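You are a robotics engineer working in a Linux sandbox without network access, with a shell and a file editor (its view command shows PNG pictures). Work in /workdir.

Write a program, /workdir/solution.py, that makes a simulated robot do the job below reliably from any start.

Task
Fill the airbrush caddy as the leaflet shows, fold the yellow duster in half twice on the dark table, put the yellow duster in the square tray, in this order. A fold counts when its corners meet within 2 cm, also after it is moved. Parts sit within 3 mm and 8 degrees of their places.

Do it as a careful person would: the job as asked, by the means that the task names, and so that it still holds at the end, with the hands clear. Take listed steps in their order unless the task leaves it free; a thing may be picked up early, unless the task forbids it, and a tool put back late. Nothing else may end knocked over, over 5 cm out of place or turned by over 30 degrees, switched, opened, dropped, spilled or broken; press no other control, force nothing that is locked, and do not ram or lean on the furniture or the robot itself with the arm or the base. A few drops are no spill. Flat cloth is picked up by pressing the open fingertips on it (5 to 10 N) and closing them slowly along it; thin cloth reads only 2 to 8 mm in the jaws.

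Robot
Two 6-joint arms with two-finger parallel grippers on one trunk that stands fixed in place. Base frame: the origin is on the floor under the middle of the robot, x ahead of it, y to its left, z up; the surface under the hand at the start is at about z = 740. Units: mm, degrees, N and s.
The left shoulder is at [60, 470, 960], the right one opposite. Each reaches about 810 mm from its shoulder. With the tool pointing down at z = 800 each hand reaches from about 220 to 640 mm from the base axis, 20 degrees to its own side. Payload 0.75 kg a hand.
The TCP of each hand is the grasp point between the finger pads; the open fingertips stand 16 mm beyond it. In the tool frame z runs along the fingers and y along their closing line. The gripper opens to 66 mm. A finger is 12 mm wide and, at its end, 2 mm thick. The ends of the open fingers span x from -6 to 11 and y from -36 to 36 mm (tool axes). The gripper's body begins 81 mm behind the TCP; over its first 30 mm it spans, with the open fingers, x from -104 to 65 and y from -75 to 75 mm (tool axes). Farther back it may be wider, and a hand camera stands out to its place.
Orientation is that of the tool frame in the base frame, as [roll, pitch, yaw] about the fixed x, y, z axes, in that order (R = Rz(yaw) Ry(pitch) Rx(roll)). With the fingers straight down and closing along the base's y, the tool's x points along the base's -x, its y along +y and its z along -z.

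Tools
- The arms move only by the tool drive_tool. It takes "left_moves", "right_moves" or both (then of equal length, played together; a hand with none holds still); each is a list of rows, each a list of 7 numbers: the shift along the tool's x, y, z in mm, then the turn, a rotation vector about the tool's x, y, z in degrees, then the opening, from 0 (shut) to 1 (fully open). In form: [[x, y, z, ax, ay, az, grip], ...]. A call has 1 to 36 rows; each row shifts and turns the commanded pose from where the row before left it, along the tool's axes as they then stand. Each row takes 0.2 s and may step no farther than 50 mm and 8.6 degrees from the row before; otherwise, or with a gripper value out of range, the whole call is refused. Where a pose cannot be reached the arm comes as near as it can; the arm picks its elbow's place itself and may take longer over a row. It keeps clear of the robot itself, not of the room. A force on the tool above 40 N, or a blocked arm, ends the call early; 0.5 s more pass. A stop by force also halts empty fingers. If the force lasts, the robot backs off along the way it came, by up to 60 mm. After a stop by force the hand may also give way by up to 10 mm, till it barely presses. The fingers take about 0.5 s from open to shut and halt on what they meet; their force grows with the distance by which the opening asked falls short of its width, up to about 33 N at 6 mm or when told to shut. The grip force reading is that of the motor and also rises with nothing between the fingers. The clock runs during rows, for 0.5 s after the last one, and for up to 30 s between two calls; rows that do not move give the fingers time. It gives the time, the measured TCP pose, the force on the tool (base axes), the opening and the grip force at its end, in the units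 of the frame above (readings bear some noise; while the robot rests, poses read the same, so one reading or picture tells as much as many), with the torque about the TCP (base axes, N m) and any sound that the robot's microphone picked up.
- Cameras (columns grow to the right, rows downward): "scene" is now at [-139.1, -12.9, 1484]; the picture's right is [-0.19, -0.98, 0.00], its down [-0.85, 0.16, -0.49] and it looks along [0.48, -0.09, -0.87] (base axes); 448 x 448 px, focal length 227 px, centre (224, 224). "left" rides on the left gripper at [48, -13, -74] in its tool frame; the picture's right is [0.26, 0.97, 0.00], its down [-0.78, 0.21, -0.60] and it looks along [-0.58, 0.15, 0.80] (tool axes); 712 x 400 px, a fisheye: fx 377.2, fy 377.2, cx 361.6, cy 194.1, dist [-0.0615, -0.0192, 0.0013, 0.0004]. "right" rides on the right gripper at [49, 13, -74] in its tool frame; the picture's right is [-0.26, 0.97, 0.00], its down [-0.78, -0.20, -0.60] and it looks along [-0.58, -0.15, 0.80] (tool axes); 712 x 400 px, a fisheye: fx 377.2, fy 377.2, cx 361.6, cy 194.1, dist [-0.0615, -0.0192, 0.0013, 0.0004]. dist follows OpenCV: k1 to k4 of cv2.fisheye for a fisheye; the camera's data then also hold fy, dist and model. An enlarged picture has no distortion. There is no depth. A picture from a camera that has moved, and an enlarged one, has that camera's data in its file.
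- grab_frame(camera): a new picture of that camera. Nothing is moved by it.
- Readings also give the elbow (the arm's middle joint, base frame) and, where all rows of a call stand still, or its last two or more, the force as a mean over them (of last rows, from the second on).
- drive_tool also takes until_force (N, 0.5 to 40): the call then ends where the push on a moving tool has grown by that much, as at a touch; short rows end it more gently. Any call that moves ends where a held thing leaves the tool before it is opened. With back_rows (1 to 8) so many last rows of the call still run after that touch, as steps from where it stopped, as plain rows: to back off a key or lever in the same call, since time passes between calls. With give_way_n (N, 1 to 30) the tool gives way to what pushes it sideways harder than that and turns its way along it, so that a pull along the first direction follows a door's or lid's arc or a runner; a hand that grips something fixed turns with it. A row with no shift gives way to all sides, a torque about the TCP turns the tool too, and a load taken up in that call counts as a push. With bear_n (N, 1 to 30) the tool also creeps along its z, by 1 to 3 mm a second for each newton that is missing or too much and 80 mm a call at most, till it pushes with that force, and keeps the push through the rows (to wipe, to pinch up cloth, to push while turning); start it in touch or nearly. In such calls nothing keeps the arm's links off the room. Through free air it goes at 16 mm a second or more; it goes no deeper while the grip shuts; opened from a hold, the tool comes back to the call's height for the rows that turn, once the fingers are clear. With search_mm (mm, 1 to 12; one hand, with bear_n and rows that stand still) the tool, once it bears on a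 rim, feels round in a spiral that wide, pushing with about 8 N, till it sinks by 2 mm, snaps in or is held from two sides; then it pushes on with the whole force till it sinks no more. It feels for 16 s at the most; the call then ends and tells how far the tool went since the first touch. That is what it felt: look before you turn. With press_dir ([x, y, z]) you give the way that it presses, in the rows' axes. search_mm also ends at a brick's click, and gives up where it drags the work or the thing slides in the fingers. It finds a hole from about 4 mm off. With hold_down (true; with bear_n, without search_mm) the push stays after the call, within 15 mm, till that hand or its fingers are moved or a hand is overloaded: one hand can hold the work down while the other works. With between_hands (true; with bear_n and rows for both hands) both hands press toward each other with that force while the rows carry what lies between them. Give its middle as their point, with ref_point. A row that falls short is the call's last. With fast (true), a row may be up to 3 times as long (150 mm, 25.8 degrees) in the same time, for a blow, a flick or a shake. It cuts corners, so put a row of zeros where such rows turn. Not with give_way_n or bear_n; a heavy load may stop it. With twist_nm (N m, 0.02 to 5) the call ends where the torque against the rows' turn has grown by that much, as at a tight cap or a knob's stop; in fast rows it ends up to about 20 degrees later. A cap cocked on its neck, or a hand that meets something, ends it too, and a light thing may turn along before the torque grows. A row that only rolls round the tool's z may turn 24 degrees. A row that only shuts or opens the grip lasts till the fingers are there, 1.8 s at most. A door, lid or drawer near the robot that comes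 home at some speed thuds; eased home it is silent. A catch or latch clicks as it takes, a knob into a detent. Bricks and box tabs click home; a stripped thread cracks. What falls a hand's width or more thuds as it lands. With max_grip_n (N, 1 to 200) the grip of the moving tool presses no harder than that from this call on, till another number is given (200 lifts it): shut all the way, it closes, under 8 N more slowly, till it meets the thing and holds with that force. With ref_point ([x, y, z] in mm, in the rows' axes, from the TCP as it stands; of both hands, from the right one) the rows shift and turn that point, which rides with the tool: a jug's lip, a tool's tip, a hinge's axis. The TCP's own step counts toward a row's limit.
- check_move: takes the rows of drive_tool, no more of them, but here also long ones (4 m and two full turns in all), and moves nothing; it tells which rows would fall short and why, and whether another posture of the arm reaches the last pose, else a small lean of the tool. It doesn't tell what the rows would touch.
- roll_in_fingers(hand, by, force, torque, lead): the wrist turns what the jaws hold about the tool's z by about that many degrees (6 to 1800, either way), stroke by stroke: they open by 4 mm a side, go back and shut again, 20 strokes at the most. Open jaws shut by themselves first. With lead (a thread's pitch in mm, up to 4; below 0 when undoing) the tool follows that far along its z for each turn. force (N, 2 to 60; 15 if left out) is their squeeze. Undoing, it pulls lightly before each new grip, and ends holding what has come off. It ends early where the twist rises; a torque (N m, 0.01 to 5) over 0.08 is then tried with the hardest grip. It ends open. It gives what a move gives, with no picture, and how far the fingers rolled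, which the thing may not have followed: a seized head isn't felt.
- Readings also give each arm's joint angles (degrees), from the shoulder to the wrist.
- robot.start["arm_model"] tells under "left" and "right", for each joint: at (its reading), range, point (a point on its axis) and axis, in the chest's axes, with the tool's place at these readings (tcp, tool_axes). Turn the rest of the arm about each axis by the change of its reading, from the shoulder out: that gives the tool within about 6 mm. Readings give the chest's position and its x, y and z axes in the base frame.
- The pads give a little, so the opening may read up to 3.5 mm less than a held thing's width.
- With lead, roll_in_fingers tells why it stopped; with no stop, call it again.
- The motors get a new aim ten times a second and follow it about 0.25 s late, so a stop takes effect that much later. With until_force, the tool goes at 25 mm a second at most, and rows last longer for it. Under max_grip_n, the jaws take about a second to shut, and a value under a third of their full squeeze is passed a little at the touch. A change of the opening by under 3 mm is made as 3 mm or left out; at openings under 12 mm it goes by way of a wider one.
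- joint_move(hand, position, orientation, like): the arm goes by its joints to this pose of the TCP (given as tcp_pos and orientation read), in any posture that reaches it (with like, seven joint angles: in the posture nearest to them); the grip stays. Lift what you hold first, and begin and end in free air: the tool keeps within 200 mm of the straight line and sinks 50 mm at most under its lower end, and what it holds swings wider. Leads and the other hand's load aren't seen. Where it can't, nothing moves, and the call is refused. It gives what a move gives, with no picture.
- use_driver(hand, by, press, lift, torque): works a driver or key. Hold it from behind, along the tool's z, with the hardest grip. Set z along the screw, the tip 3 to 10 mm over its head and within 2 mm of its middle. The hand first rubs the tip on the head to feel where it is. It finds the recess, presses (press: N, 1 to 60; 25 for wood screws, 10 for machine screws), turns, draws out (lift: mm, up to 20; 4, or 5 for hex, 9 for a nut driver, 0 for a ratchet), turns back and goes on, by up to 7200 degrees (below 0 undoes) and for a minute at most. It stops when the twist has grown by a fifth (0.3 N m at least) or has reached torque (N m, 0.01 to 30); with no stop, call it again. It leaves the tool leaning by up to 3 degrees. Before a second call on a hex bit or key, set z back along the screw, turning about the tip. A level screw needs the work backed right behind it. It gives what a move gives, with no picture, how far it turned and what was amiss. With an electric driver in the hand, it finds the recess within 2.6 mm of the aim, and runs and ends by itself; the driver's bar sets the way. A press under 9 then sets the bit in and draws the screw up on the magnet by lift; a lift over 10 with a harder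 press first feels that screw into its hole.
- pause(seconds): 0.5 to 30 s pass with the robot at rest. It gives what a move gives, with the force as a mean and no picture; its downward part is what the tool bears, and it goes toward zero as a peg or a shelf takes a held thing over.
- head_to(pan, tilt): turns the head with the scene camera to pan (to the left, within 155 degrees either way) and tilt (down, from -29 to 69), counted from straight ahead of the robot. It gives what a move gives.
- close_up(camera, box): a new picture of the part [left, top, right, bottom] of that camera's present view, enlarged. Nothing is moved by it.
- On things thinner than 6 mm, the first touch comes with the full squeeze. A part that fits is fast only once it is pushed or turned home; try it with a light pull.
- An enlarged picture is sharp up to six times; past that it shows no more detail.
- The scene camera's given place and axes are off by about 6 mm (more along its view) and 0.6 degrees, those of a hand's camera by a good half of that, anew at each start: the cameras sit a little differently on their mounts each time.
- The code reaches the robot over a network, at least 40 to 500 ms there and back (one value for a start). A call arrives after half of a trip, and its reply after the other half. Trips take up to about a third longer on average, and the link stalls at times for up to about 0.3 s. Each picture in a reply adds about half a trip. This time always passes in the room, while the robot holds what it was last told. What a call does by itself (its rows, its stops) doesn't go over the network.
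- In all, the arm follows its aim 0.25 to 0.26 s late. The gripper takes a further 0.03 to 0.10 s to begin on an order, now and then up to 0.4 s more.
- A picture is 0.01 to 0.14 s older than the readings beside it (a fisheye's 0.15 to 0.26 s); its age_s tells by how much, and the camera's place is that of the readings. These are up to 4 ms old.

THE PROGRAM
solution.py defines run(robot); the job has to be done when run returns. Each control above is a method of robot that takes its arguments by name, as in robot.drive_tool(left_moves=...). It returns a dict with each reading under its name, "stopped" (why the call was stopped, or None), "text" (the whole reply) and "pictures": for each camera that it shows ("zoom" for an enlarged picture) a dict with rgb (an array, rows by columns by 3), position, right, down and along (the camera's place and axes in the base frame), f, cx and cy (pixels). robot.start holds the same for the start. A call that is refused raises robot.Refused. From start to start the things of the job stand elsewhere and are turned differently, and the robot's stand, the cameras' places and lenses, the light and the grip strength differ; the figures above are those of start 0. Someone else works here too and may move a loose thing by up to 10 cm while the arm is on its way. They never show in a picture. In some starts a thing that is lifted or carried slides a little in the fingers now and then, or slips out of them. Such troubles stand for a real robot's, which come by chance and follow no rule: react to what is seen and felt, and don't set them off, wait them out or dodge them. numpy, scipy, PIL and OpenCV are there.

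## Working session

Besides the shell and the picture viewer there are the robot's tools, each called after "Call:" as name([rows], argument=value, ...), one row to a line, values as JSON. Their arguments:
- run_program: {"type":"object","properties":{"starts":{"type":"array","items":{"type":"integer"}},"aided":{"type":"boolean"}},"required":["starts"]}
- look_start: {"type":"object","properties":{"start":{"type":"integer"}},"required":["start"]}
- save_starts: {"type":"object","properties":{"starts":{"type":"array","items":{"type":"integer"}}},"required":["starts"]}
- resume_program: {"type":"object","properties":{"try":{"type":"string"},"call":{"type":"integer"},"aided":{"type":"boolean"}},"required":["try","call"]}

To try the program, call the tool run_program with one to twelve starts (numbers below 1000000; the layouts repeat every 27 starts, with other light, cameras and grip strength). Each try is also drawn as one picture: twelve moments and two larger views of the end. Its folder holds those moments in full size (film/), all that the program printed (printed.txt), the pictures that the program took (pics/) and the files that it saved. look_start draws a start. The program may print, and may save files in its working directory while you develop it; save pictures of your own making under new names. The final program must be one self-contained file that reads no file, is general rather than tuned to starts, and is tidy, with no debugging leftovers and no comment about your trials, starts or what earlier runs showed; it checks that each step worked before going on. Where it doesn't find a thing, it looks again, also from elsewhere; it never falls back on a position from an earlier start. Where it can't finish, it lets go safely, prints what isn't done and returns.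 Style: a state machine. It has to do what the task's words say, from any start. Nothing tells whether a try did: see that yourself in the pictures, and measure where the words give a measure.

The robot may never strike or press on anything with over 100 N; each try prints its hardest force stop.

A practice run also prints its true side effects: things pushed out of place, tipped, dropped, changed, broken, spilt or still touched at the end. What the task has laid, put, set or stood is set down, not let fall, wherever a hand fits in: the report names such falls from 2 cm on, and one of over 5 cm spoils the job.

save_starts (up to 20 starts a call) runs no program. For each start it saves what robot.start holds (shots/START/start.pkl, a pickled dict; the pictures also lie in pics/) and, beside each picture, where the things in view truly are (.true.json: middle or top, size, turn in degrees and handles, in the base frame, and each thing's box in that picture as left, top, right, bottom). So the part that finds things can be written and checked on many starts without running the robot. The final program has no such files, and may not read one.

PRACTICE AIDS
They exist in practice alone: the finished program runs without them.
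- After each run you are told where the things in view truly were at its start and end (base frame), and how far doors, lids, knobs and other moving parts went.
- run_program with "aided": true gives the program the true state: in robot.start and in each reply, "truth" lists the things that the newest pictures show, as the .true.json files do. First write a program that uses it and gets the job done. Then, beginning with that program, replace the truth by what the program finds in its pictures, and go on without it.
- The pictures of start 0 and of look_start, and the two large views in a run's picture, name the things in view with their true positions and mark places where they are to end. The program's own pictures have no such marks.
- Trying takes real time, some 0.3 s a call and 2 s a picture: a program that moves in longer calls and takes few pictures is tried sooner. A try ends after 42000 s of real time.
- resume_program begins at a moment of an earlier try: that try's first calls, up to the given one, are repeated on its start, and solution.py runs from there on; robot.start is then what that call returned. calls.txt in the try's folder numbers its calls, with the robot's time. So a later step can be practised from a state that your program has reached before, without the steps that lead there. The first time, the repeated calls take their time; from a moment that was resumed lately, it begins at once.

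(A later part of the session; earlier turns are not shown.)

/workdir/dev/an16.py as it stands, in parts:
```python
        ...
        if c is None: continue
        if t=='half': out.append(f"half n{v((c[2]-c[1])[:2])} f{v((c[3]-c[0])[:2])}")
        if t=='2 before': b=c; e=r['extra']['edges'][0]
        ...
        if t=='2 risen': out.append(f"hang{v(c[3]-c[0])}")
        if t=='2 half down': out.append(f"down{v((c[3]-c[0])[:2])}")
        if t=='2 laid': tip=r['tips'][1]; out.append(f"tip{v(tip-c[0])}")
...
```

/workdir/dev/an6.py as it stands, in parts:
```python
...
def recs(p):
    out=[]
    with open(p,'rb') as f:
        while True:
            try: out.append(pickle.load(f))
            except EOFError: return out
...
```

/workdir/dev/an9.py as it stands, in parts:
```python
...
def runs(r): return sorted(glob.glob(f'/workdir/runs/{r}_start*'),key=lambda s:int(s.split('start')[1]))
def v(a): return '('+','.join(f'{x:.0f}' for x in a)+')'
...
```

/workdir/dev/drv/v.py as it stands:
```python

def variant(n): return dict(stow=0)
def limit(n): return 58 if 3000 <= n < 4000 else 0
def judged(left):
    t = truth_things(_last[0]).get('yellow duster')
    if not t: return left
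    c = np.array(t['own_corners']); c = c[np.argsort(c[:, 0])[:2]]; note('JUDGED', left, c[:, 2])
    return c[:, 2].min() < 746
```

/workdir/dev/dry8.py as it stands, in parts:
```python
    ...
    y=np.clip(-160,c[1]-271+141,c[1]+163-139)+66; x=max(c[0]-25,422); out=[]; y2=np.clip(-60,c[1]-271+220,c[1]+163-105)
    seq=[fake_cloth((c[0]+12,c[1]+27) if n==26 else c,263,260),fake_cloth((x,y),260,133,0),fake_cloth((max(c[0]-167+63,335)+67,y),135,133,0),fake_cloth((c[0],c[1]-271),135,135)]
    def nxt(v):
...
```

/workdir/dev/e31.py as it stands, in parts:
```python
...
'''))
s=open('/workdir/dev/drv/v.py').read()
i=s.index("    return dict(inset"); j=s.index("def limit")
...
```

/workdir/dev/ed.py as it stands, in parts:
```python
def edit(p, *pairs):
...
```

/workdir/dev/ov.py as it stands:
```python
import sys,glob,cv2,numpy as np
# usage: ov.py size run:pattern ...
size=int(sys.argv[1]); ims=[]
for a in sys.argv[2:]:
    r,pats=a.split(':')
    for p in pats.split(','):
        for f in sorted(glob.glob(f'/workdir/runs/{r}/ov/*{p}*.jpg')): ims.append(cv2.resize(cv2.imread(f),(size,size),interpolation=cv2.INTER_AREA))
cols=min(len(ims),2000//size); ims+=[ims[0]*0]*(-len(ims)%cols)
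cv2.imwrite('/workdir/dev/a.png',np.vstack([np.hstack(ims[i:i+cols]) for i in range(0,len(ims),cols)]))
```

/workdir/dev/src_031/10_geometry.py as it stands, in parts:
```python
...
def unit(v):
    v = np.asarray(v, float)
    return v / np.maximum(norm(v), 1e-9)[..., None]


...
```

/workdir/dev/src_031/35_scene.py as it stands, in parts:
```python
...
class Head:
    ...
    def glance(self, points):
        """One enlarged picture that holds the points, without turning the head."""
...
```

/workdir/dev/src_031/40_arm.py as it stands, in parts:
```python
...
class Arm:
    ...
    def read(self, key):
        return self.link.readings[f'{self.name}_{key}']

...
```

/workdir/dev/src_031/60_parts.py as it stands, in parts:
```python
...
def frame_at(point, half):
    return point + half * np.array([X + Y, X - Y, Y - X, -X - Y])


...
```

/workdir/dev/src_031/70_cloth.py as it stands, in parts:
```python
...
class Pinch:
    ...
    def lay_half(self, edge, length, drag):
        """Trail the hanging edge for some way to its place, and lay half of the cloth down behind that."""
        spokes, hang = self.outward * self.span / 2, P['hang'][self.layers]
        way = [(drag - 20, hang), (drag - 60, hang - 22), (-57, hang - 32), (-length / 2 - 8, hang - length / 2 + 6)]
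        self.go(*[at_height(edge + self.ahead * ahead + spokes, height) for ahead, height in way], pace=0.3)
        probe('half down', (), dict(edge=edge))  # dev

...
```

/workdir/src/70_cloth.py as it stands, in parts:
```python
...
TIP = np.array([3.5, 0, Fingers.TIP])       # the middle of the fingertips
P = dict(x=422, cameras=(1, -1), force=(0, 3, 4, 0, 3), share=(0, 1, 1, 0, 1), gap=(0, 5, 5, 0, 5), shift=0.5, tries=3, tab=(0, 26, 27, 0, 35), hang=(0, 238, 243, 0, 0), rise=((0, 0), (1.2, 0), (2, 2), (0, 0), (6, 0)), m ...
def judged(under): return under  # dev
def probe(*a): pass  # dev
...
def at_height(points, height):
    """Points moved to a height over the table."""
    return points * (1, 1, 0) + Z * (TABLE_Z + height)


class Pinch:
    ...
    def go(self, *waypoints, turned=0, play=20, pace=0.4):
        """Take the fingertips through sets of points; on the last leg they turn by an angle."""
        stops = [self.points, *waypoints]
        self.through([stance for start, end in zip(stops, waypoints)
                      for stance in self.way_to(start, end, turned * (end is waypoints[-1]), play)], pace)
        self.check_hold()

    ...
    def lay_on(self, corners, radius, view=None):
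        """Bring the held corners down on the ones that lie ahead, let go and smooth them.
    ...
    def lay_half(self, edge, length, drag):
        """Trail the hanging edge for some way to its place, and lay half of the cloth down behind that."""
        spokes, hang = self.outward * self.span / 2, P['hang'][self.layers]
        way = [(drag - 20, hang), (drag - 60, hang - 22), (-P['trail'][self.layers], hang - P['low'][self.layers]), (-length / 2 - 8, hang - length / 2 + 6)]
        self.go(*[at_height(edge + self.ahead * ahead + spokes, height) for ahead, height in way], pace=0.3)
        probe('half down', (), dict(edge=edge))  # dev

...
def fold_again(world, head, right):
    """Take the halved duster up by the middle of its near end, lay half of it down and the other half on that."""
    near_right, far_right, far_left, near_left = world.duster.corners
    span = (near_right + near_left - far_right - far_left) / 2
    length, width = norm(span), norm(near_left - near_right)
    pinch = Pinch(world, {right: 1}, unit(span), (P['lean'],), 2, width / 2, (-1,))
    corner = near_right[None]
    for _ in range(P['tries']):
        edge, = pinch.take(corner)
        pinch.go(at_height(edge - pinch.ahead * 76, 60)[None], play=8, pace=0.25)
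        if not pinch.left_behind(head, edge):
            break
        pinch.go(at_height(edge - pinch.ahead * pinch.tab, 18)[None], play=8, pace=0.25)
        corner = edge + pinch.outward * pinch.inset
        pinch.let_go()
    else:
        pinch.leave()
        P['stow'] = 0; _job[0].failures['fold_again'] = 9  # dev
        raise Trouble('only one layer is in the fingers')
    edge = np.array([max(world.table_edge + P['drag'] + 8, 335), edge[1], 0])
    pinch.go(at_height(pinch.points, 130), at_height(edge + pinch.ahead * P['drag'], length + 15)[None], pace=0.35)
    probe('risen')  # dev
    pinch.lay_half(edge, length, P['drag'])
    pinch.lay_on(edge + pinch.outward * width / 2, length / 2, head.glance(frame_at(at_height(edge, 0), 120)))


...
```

Call:
resume_program(try="031_start4230", call=131, aided=true)

```text
start 4230: the program ran to its end; ended at 368 s after 39 calls; force stops 0; side effects: none; picture: runs/034_start4230/film.png
truly, at the start (base frame, mm): airbrush middle [317.0, 330.0, 756.0], turned -90.0 degrees; red paint bottle middle [480.0, 43.0, 772.0], turned -36.0 degrees; yellow paint bottle middle [273.0, 446.0, 771.0], turned -77.0 degrees; blue paint bottle middle [278.0, 490.0, 771.0], turned 6.0 degrees; green paint bottle middle [381.0, 398.0, 781.0], turned -90.0 degrees; cleaner bottle middle [395.0, 286.0, 784.0], turned 175.0 degrees; large colour cup middle [421.0, 218.0, 765.0], turned -87.0 degrees; moisture trap middle [450.0, 417.0, 772.0], turned -36.0 degrees; brass hose coupler middle [301.0, 208.0, 765.0], turned 42.0 degrees; needle oil bottle middle [323.0, 489.0, 771.0], turned -45.0 degrees; yellow duster middle [422.0, 26.0, 741.0], its own corners [[555.0, -110.0, 741.0], [559.0, 150.0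, 741.0], [296.0, 157.0, 741.0], [292.0, -103.0, 741.0]], 100% lying open; dark table top [500.0, 50.0, 740.0], turned -90.0 degrees; square tray top [421.0, -245.0, 744.0], turned 90.0 degrees; airbrush project board middle [461.0, 340.0, 745.0], turned -90.0 degrees; square tray middle [421.0, -245.0, 751.0], turned -90.0 degrees; caddy leaflet middle [648.0, -99.0, 885.0], turned -89.0 degrees
truly, at the end (base frame, mm): airbrush middle [317.0, 330.0, 756.0], turned -90.0 degrees; red paint bottle middle [602.0, 383.0, 790.0], turned -6.0 degrees; yellow paint bottle middle [273.0, 446.0, 771.0], turned -77.0 degrees; blue paint bottle middle [278.0, 490.0, 771.0], turned 6.0 degrees; green paint bottle middle [381.0, 398.0, 781.0], turned -90.0 degrees; cleaner bottle middle [395.0, 286.0, 784.0], turned 175.0 degrees; large colour cup middle [421.0, 218.0, 765.0], turned -87.0 degrees; small colour cup middle [494.0, 193.0, 763.0], turned -126.0 degrees; moisture trap middle [450.0, 417.0, 772.0], turned -36.0 degrees; brass hose coupler middle [301.0, 208.0, 765.0], turned 42.0 degrees; needle oil bottle middle [323.0, 489.0, 771.0], turned -45.0 degrees; yellow duster middle [389.0, -40.0, 750.0], its own corners [[319.0, -97.0, 741.0], [320.0, -95.0, 743.0], [332.0, -106.0, 741.0], [353.0, -72.0, 741.0]], 24% lying open; dark table top [500.0, 50.0, 740.0], turned -90.0 degrees; square tray top [421.0, -245.0, 744.0], turned 90.0 degrees; airbrush project board middle [461.0, 340.0, 745.0], turned -90.0 degrees; airbrush caddy middle [552.0, 340.0, 760.0], turned -90.0 degrees
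Not done: the airbrush is not in the caddy; the moisture trap is not in the caddy; the small colour cup is not in the caddy; the large colour cup is not in the caddy; the needle oil bottle is not in the caddy; the nozzle pot is not in the caddy; the brass hose coupler is not in the caddy; the cleaner bottle is not in the caddy; the green paint bottle is not in the caddy; the blue paint bottle is not in the caddy; the yellow paint bottle is not in the caddy; the red paint bottle is not in the caddy
```

Call:
resume_program(try="031_start4071", call=125, aided=true)

```text
start 4071: the program ran to its end; ended at 349 s after 35 calls; force stops 0; side effects: none; picture: runs/035_start4071/film.png
truly, at the start (base frame, mm): airbrush middle [334.0, 358.0, 751.0], turned 14.0 degrees; red paint bottle middle [292.0, 48.0, 781.0], turned -133.0 degrees; yellow paint bottle middle [380.0, 257.0, 781.0], turned -73.0 degrees; blue paint bottle middle [314.0, 147.0, 781.0], turned 77.0 degrees; green paint bottle middle [492.0, 371.0, 752.0], turned 0.0 degrees; cleaner bottle middle [399.0, 126.0, 784.0], turned 5.0 degrees; large colour cup middle [505.0, -98.0, 756.0], turned -148.0 degrees; small colour cup middle [389.0, 190.0, 763.0], turned -154.0 degrees; moisture trap middle [454.0, 240.0, 772.0], turned 170.0 degrees; brass hose coupler middle [433.0, 330.0, 765.0], turned 128.0 degrees; nozzle pot middle [329.0, 234.0, 764.0], turned 174.0 degrees; needle oil bottle middle [453.0, 84.0, 771.0], turned -76.0 degrees; yellow duster middle [422.0, -124.0, 741.0], its own corners [[555.0, -260.0, 741.0], [559.0, 0.0, 741.0], [296.0, 7.0, 741.0], [292.0, -253.0, 741.0]], 100% lying open; dark table top [500.0, -100.0, 740.0], turned -90.0 degrees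; square tray top [421.0, -395.0, 744.0], turned 90.0 degrees; airbrush project board middle [461.0, 190.0, 745.0], turned -90.0 degrees
truly, at the end (base frame, mm): airbrush middle [334.0, 358.0, 751.0], turned 14.0 degrees; red paint bottle middle [292.0, 48.0, 781.0], turned -133.0 degrees; yellow paint bottle middle [380.0, 257.0, 781.0], turned -73.0 degrees; blue paint bottle middle [314.0, 147.0, 781.0], turned 77.0 degrees; green paint bottle middle [492.0, 371.0, 752.0], turned 0.0 degrees; cleaner bottle middle [399.0, 126.0, 784.0], turned 5.0 degrees; large colour cup middle [556.0, 287.0, 774.0], turned -17.0 degrees; small colour cup middle [389.0, 190.0, 763.0], turned -154.0 degrees; moisture trap middle [454.0, 240.0, 772.0], turned 170.0 degrees; brass hose coupler middle [433.0, 330.0, 765.0], turned 128.0 degrees; nozzle pot middle [329.0, 234.0, 764.0], turned 174.0 degrees; needle oil bottle middle [453.0, 84.0, 771.0], turned -76.0 degrees; yellow duster middle [389.0, -85.0, 745.0], its own corners [[327.0, -147.0, 741.0], [313.0, -142.0, 741.0], [328.0, -146.0, 743.0], [339.0, -140.0, 741.0]], 29% lying open; dark table top [500.0, -100.0, 740.0], turned -90.0 degrees; square tray top [421.0, -395.0, 744.0], turned 90.0 degrees; square tray middle [421.0, -395.0, 751.0], turned -90.0 degrees
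Not done: the airbrush is not in the caddy; the moisture trap is not in the caddy; the small colour cup is not in the caddy; the large colour cup is not in the caddy; the needle oil bottle is not in the caddy; the nozzle pot is not in the caddy; the brass hose coupler is not in the caddy; the cleaner bottle is not in the caddy; the green paint bottle is not in the caddy; the blue paint bottle is not in the caddy; the yellow paint bottle is not in the caddy; the red paint bottle is not in the caddy
```

```bash
cd /workdir/dev; grep -H WALL ../runs/03[4-9]*/notes.txt; python an16.py 034,035 rise
```

```text
../runs/034_start4230/notes.txt:[0 0s] WALL start 10:43:39
../runs/034_start4230/notes.txt:[169 365s] WALL quarter 10:48:00
../runs/034_start4230/notes.txt:[170 365s] WALL end 10:48:02
../runs/035_start4071/notes.txt:[0 0s] WALL start 10:49:08
../runs/035_start4071/notes.txt:[159 347s] WALL quarter 10:53:26
../runs/035_start4071/notes.txt:[160 347s] WALL end 10:53:28
== 034_start4230 rise=(2, 2)
    half n(3,2) f(-7,2) | OK e(-4,68) j3.1 u78 f(-9,2) | hang(11,17,8) | down(32,26) | tip(37,59,24) | Q (34,25,0)(1,2,2)(13,-9,0) ALL 42
== 035_start4071 rise=(2, 2)
    half n(10,-4) f(0,10) | OK e(-0,59) j3.8 u73 f(0,10) | hang(1,11,-1) | down(12,7) | tip(33,57,23) | Q (12,7,0)(-14,5,0)(1,1,2) ALL 26
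```

```bash
cd /workdir/dev; python ov.py 480 034_start4230:2_under,2_risen,2_half_down,c_quarter 035_start4071:2_under,2_risen,2_half_down,c_quarter; grep -h TRUTH ../runs/034*/notes.txt | cut -c1-130
```

```text
[131 288s] TRUTH half [[561, -94, 741], [301, -96, 741], [304, -94, 743], [554, -92, 744]] 0.5 755.0 pairs 7.87 4.12 all 260.01
[136 304s] TRUTH 2 before [[561, -94, 741], [301, -96, 741], [304, -94, 743], [554, -92, 744]] 0.5 755.0 pairs 7.87 4.12 all 260.0
[145 321s] TRUTH 2 taken [[554, -92, 741], [333, -75, 807], [342, -90, 816], [545, -90, 744]] 0.38 823.0 pairs 9.7 19.67 all 231.2
[147 327s] TRUTH 2 risen [[284, -94, 779], [254, -79, 1009], [273, -94, 1022], [295, -77, 787]] 0.08 1033.0 pairs 21.77 27.48 all 
[149 335s] TRUTH 2 half down [[320, -98, 741], [444, -79, 853], [465, -96, 864], [352, -72, 741]] 0.29 878.0 pairs 41.23 29.17 all
[157 349s] TRUTH 2 laid [[318, -97, 741], [324, -78, 748], [331, -81, 753], [353, -72, 741]] 0.23 785.0 pairs 43.01 9.11 all 43.01
[169 365s] TRUTH quarter [[319, -97, 741], [320, -95, 743], [332, -106, 741], [353, -72, 741]] 0.24 775.0 pairs 42.2 16.4 all 42.2
```

View /workdir/dev/a.png

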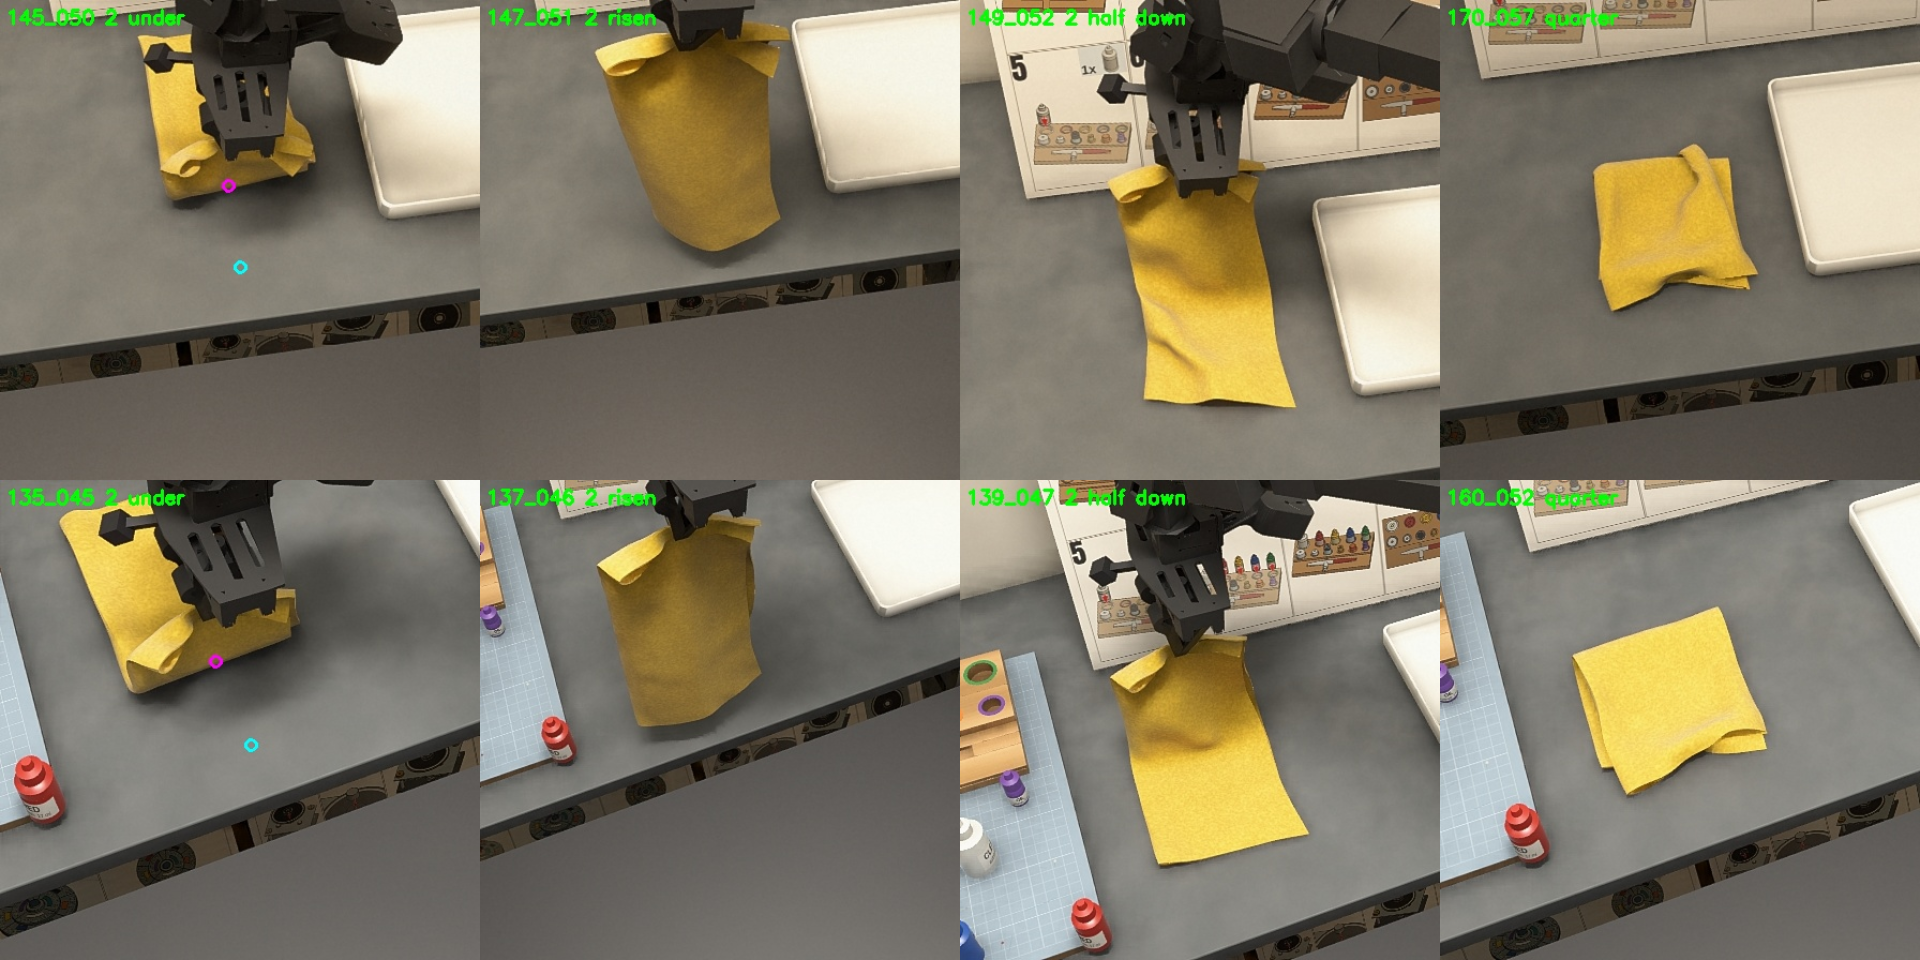

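```bash
cd /workdir/dev; for r in 026 028 029; do python - $r <<'EOF'
import sys; from an9 import *
for d in runs(sys.argv[1]):
    R=recs(d); out=[]
    for r in R:
        c=r['c']; t=r['tag']
        if c is None: continue
        if t=='half': out.append(f"half n{v((c[2]-c[1])[:2])} f{v((c[3]-c[0])[:2])}")
        if t in('2 taken','2 risen','2 half down'): out.append(f"{t[2:]} {v(c[3]-c[0])} z{c[0,2]-740:.0f} h{v(c[2]-c[1])}"+(str(r['jaws']) if t=='2 risen' else ''))
        if t in('quarter','rumpled'): out.append(f"Q {v(c[3]-c[0])}{v(c[1]-c[0])}{v(c[2]-c[0])}")
    if any('half down' in o for o in out): print(d[-13:].replace('start',''),' | '.join(out[:1]+out[-4:]))
EOF
done; sed -n '/^def fold_again/,/^def stow/p' src_028/70_cloth.py; grep "^P = " src_028/70_cloth.py
```

```text
028_2009 half n(0,12) f(-6,10) | taken (-7,8,4) z1 h(-1,2,2) | risen (4,15,9) z15 h(-1,1,3)[1.9, 2.6] | half down (31,-4,9) z1 h(0,1,2) | Q (31,-3,8)(28,21,3)(26,22,11)
028_2051 half n(2,19) f(-6,21) | taken (-6,21,2) z1 h(-1,28,20) | risen (9,18,3) z13 h(2,30,17)[1.6, 2.8] | half down (16,30,4) z4 h(1,31,16) | Q (16,31,-1)(48,17,10)(48,36,14)
028_2057 half n(4,14) f(-3,21) | taken (-6,15,4) z1 h(0,5,-9) | risen (-2,14,12) z1 h(1,5,-8)[1.7, 2.2] | half down (13,8,6) z6 h(0,5,-9) | Q (13,10,6)(47,47,4)(48,53,5)
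028_2086 half n(1,9) f(-6,12) | taken (-8,9,4) z1 h(-1,10,-7) | risen (-8,9,16) z1 h(-2,11,-6)[1.9, 2.2] | half down (20,8,5) z11 h(-1,11,-6) | Q (21,9,6)(68,22,1)(67,33,-3)
028_2114 half n(1,23) f(-6,22) | taken (-6,23,4) z1 h(-23,24,15) | risen (12,60,-11) z12 h(1,22,4)[2.3, 2.2] | half down (24,37,0) z1 h(4,28,-5) | Q (27,35,0)(37,2,2)(65,27,2)
028_2145 half n(3,14) f(-4,16) | taken (-2,17,3) z1 h(-9,19,6) | risen (50,104,-12) z13 h(14,26,-20)[2.0, 1.7] | half down (40,104,0) z1 h(11,45,-52) | Q (43,105,0)(30,28,7)(99,81,2)
028_2176 half n(2,11) f(-6,12) | taken (-4,12,3) z1 h(1,-9,12) | risen (-8,-5,2) z1 h(1,-9,13)[2.3, 2.3] | half down (30,1,13) z1 h(1,-9,12) | Q (30,-5,9)(44,-12,11)(40,-18,14)
028_2205 half n(6,14) f(-2,19) | taken (-2,20,3) z1 h(0,4,0) | risen (-4,-1,5) z1 h(0,4,0)[2.6, 1.8] | half down (24,-16,12) z1 h(0,4,0) | Q (24,-16,13)(62,-6,5)(58,-6,8)
028_2237 half n(5,13) f(-3,16) | taken (-3,15,3) z1 h(3,20,10) | risen (57,114,-10) z11 h(6,16,-12)[2.2, 1.5] | half down (88,151,1) z1 h(4,17,-18) | Q (89,150,0)(44,47,1)(85,58,2)
028_2266 half n(7,9) f(1,21) | taken (-2,20,3) z1 h(0,5,-2) | risen (5,10,0) z1 h(0,6,-2)[2.0, 2.0] | half down (13,4,0) z2 h(0,5,-2) | Q (14,4,0)(54,2,9)(58,5,8)
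029_2306 half n(2,-5) f(-5,0) | taken (-7,-4,2) z1 h(0,-26,-3) | risen (5,-50,31) z2 h(40,-115,62)[2.5, 2.2] | half down (36,-48,12) z1 h(36,-103,61) | Q (42,-50,8)(86,64,2)(47,-50,10)
029_2348 half n(2,-4) f(-4,-6) | taken (-5,-7,2) z1 h(2,-22,-5) | risen (24,-11,21) z21 h(1,-23,-4)[2.3, 2.3] | half down (49,-39,8) z1 h(2,-22,-6) | Q (47,-40,8)(2,9,4)(-1,-6,0)
029_2354 half n(14,-12) f(5,8) | taken (2,6,2) z1 h(7,-9,15) | risen (4,0,1) z48 h(5,-9,15)[3.2, 4.0] | half down (14,2,-5) z16 h(2,-11,15) | Q (14,-8,12)(-8,7,0)(-4,-9,14)
029_2411 half n(-7,-5) f(-16,-13) | taken (-17,-29,2) z1 h(0,-13,2) | risen (12,-37,25) z30 h(1,-13,1)[3.4, 2.5] | half down (43,-49,12) z1 h(1,-14,0) | Q (38,-56,10)(-11,-20,4)(-20,-31,0)
029_2442 half n(8,-14) f(1,-1) | taken (1,-2,1) z1 h(6,-18,9) | risen (2,0,2) z45 h(7,-18,9)[1.8, 3.5] | half down (48,13,12) z1 h(6,-18,9) | Q (51,4,6)(2,20,2)(6,-7,8)
029_2473 half n(-1,-7) f(-9,-12) | taken (-8,-13,0) z1 h(22,-30,36) | risen (17,-62,20) z8 h(62,-81,57)[2.7, 1.9] | half down (33,-49,16) z1 h(56,-83,59) | Q (32,-56,5)(66,28,19)(9,-83,6)
029_2494 half n(8,-13) f(-1,-3) | taken (-1,-5,2) z1 h(-3,-19,-2) | risen (-3,-13,9) z13 h(2,-19,-1)[1.7, 1.7] | half down (21,-15,13) z1 h(4,-19,-2) | Q (21,-14,13)(-3,20,6)(5,-1,6)
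029_2530 half n(9,-12) f(2,6) | half down (34,-45,12) z1 h(35,-129,46) | Q (40,-42,12)(75,100,13)(17,-30,0) | Q (40,-42,12)(75,100,13)(17,-30,0) | Q (40,-42,12)(75,100,13)(17,-30,0)
def fold_again(world, left, right):
    """Take the halved duster up by its near end, lay half of it down and the other half on that."""
    near_right, far_right, far_left, near_left = world.duster.corners
    span = (near_right + near_left - far_right - far_left) / 2
    length, width = norm(span), norm(near_left - near_right)
    pinch = Pinch(world, {left: -1, right: 1}, unit(span), P['leans'], 2)
    pinch.take(np.array([near_left, near_right]))
    pinch.go(at_height(pinch.points - pinch.ahead * 10, 40), play=8, pace=0.25)
    under = pinch.left_behind(right, pinch.outward[1])
    note('under', under); probe('taken'); probe('taken', pinch.arms); under = judged(under)  # dev
    if under > 0.5:
        pinch.go(at_height(pinch.points + pinch.ahead * 16, 16), play=8, pace=0.25)
        pinch.let_go()
        pinch.leave()
        raise Trouble('only one layer is in the fingers')
    hang, spokes = length - pinch.tab, pinch.outward * pinch.span / 2
    edge = np.array([max(world.table_edge + P['drag'] + 8, 335), np.clip(-60, world.tray.middle[1] + 220, world.board_edge - 105), 0])
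    pinch.go(at_height(pinch.points - pinch.ahead * 40, 130), at_height(edge + pinch.ahead * P['drag'] + spokes, hang + 17), pace=0.35)
    probe('risen')  # dev
    pinch.lay_half(edge, hang, length, P['drag'])
    pinch.lay_on(at_height(edge + pinch.outward * width / 2, 2), length / 2)


def stow(world, left, right):
P = dict(force=3, gap=(0, 5, 5, 0, 5), shift=0.5, rise=((0, 0), (1.2, 0), (3.5, 6), (0, 0), (6, 0)), most=14, opening=(0, 35, 37, 0, 44), inset=(0, 13, 16, 0, 0), lead=(0, 14, 20, 0, 0), beyond=(0, -4, -1, 0, 0), stretch=4, drop=(0, 12, 12, 0, 0), rows=3, room=36, tow=42, leans=(40, -4), drag=40, stow=1)  # dev
```

```bash
cd /workdir/dev; python - <<'EOF'
from ed import edit
edit('70_cloth.py',
(("    edge = np.array([max(world.table_edge + P['drag'] + 8","    pinch.lay_on(edge + pinch.outward * width / 2, length / 2, head.glance(frame_at(at_height(edge, 0), 120)))"),
'''    before = np.array([[world.table_edge - 42, edge[1], 0]])
    pinch.ahead, hang = unit(pinch.ahead - 3 * X), P['hang'][2]
    pinch.go(at_height(pinch.points, 130), at_height(before, length + 15), pace=0.35)
    probe('risen')  # dev
    edge = before[0] - pinch.ahead * (max(world.table_edge + 35, 335) - before[0, 0])
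    pinch.go(at_height(before, P['wipe']), at_height(edge - pinch.ahead * (hang + 48 - P['wipe']), P['wipe'])[None], pace=0.3)
    probe('towed')  # dev
    pinch.go(at_height(edge - pinch.ahead * (length / 2 + 8), hang - length / 2 + 6)[None], pace=0.3)
    probe('half down')  # dev
'''),
("pinch.ahead, hang = unit(pinch.ahead - 3 * X), P['hang'][2]","hang = P['hang'][2]"),
("drag=55, trail=(0, 57, 57, 0, 0), low=(0, 32, 32, 0, 0),","wipe=120,"),
("(-P['trail'][self.layers], hang - P['low'][self.layers]), ","(-57, hang - 32), "),
)
s=open('drv/v.py').read()
s=s.replace("def variant(n): return dict(stow=0)","""def variant(n):
    g = n // 27
    return dict(wipe=[100, 150, 125][g % 3], shift=[0.5, -4][g // 3 % 2], opening=[44, 38][g // 6 % 2], tab=[27, 22][g // 6 % 2])""")
open('drv/v.py','w').write(s)
s=open('dry8.py').read()
s=s.replace("max(c[0]-167+63,335)+67","max(c[0]-167+35,335)+67")
open('dry8.py','w').write(s)
s=open('an16.py').read()
s=s.replace("        if t=='2 half down'","        if t=='2 towed': out.append(f\"tow{v((c[3]-c[0])[:2])} r{r['tips'][1][0]-c[0,0]:.0f}\")\n        if t=='2 half down'")
open('an16.py','w').write(s)
EOF
python build.py util c11 v; timeout 560 python dry8.py "G['P']['wipe']=100; G['judged']=lambda u:0; Pinch.left_behind=lambda *a:0" 0,5,8,10,18 2>&1 | cut -c1-260; grep through /tmp/fake/notes.txt | tail -22
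python - <<'EOF'
L=[21,11,26,5,7,8,12,16,10,19,25,18]
print([27*(168+i)+l for i,l in enumerate(L)])
EOF
```

```text
2896 lines
0 (422, -174) [20,0,[10,46,-35],[-2,32,133]][24,-20,4,0] v[-29,188,167] | [-4,[-17,34,161]][-4,0] v[235,203] | [0,[5,72,-48]][0,0] vNone 230 7
5 (522, -24) [20,4,[20,40,-62],[-4,60,140]][28,-24,12,4] v[-31,183,164] | [-4,[-13,39,150]][-4,0] v[236,203] | [12,[14,70,-57]][12,0] vNone 229 6
8 (522, 26) [16,4,[17,40,-63],[-4,68,143]][24,-12,20,8] v[-34,183,186] | [-4,[-12,46,152]][-4,0] v[236,220] | [24,[26,63,-61]][24,0] vNone 230 5
10 (522, -124) [20,4,[14,52,-48],[-5,49,133]][28,-28,12,4] v[-31,183,164] | [-4,[-13,38,149]][-4,0] v[236,203] | [8,[11,74,-55]][8,0] vNone 232 5
18 (422, 27) [16,4,[18,29,-57],[-4,58,153]][20,-4,8,0] v[-33,183,159] | [-4,[-15,42,162]][-4,0] v[236,203] | [8,[11,71,-47]][8,0] vNone 229 5
[317 96s] through [16.  0.  4.  0.] [ 0.01 -0.03  0.08 44.  ] [ 0.04 -0.02  0.09 44.  ]
[322 116s] through [-4.   2.6] [-0.16  0.09 -0.01 44.  ]
[325 124s] through [-4.   2.6] [0.   0.01 0.02 4.  ]
[326 129s] through [-4.  0.] [-0.01  0.   -0.01  4.  ]
[327 136s] through [-4. -4.] [-0.   -0.    0.02  4.  ]
[329 149s] through [-8. 16.] [-0.16  0.25  0.14  4.  ]
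[330 151s] through [-4.  8.] [0.   0.   0.02 4.  ]
[331 154s] through [-4.  0.] [0.   0.   0.01 4.  ]
[333 157s] through [-4.  0.] [-0.  0.  0.  4.]
[334 161s] through [-4.  0.] [ 0.04 -0.08 -0.13  4.  ]
[335 163s] through [-4.  0.] [ 0.04 -0.03 -0.01  4.  ]
[338 168s] through [-4.  0.] [-0.02  0.01  0.   44.  ]
[339 171s] through [-4.  0.] [ 0.04 -0.03 -0.   44.  ]
[343 186s] through [8.   7.77] [ 0.04 -0.04 -0.01 44.  ]
[346 194s] through [8.   7.77] [0.09 0.09 0.11 4.  ]
[347 200s] through [8. 0.] [-0.08  0.15 -0.06  4.  ]
[348 206s] through [8. 0.] [ 0.09 -0.17 -0.01  4.  ]
[349 212s] through [8. 0.] [ 0.04 -0.04 -0.21  4.  ]
[350 216s] through [8. 0.] [ 0.03 -0.04  0.    4.  ]
[351 219s] through [8. 0.] [-0.02  0.03 -0.    4.  ]
[353 222s] through [8. 0.] [-0. -0.  0. 44.]
[354 225s] through [8. 0.] [ 0.  0.  0. 44.]
[4557, 4574, 4616, 4622, 4651, 4679, 4710, 4741, 4762, 4798, 4831, 4851]
```

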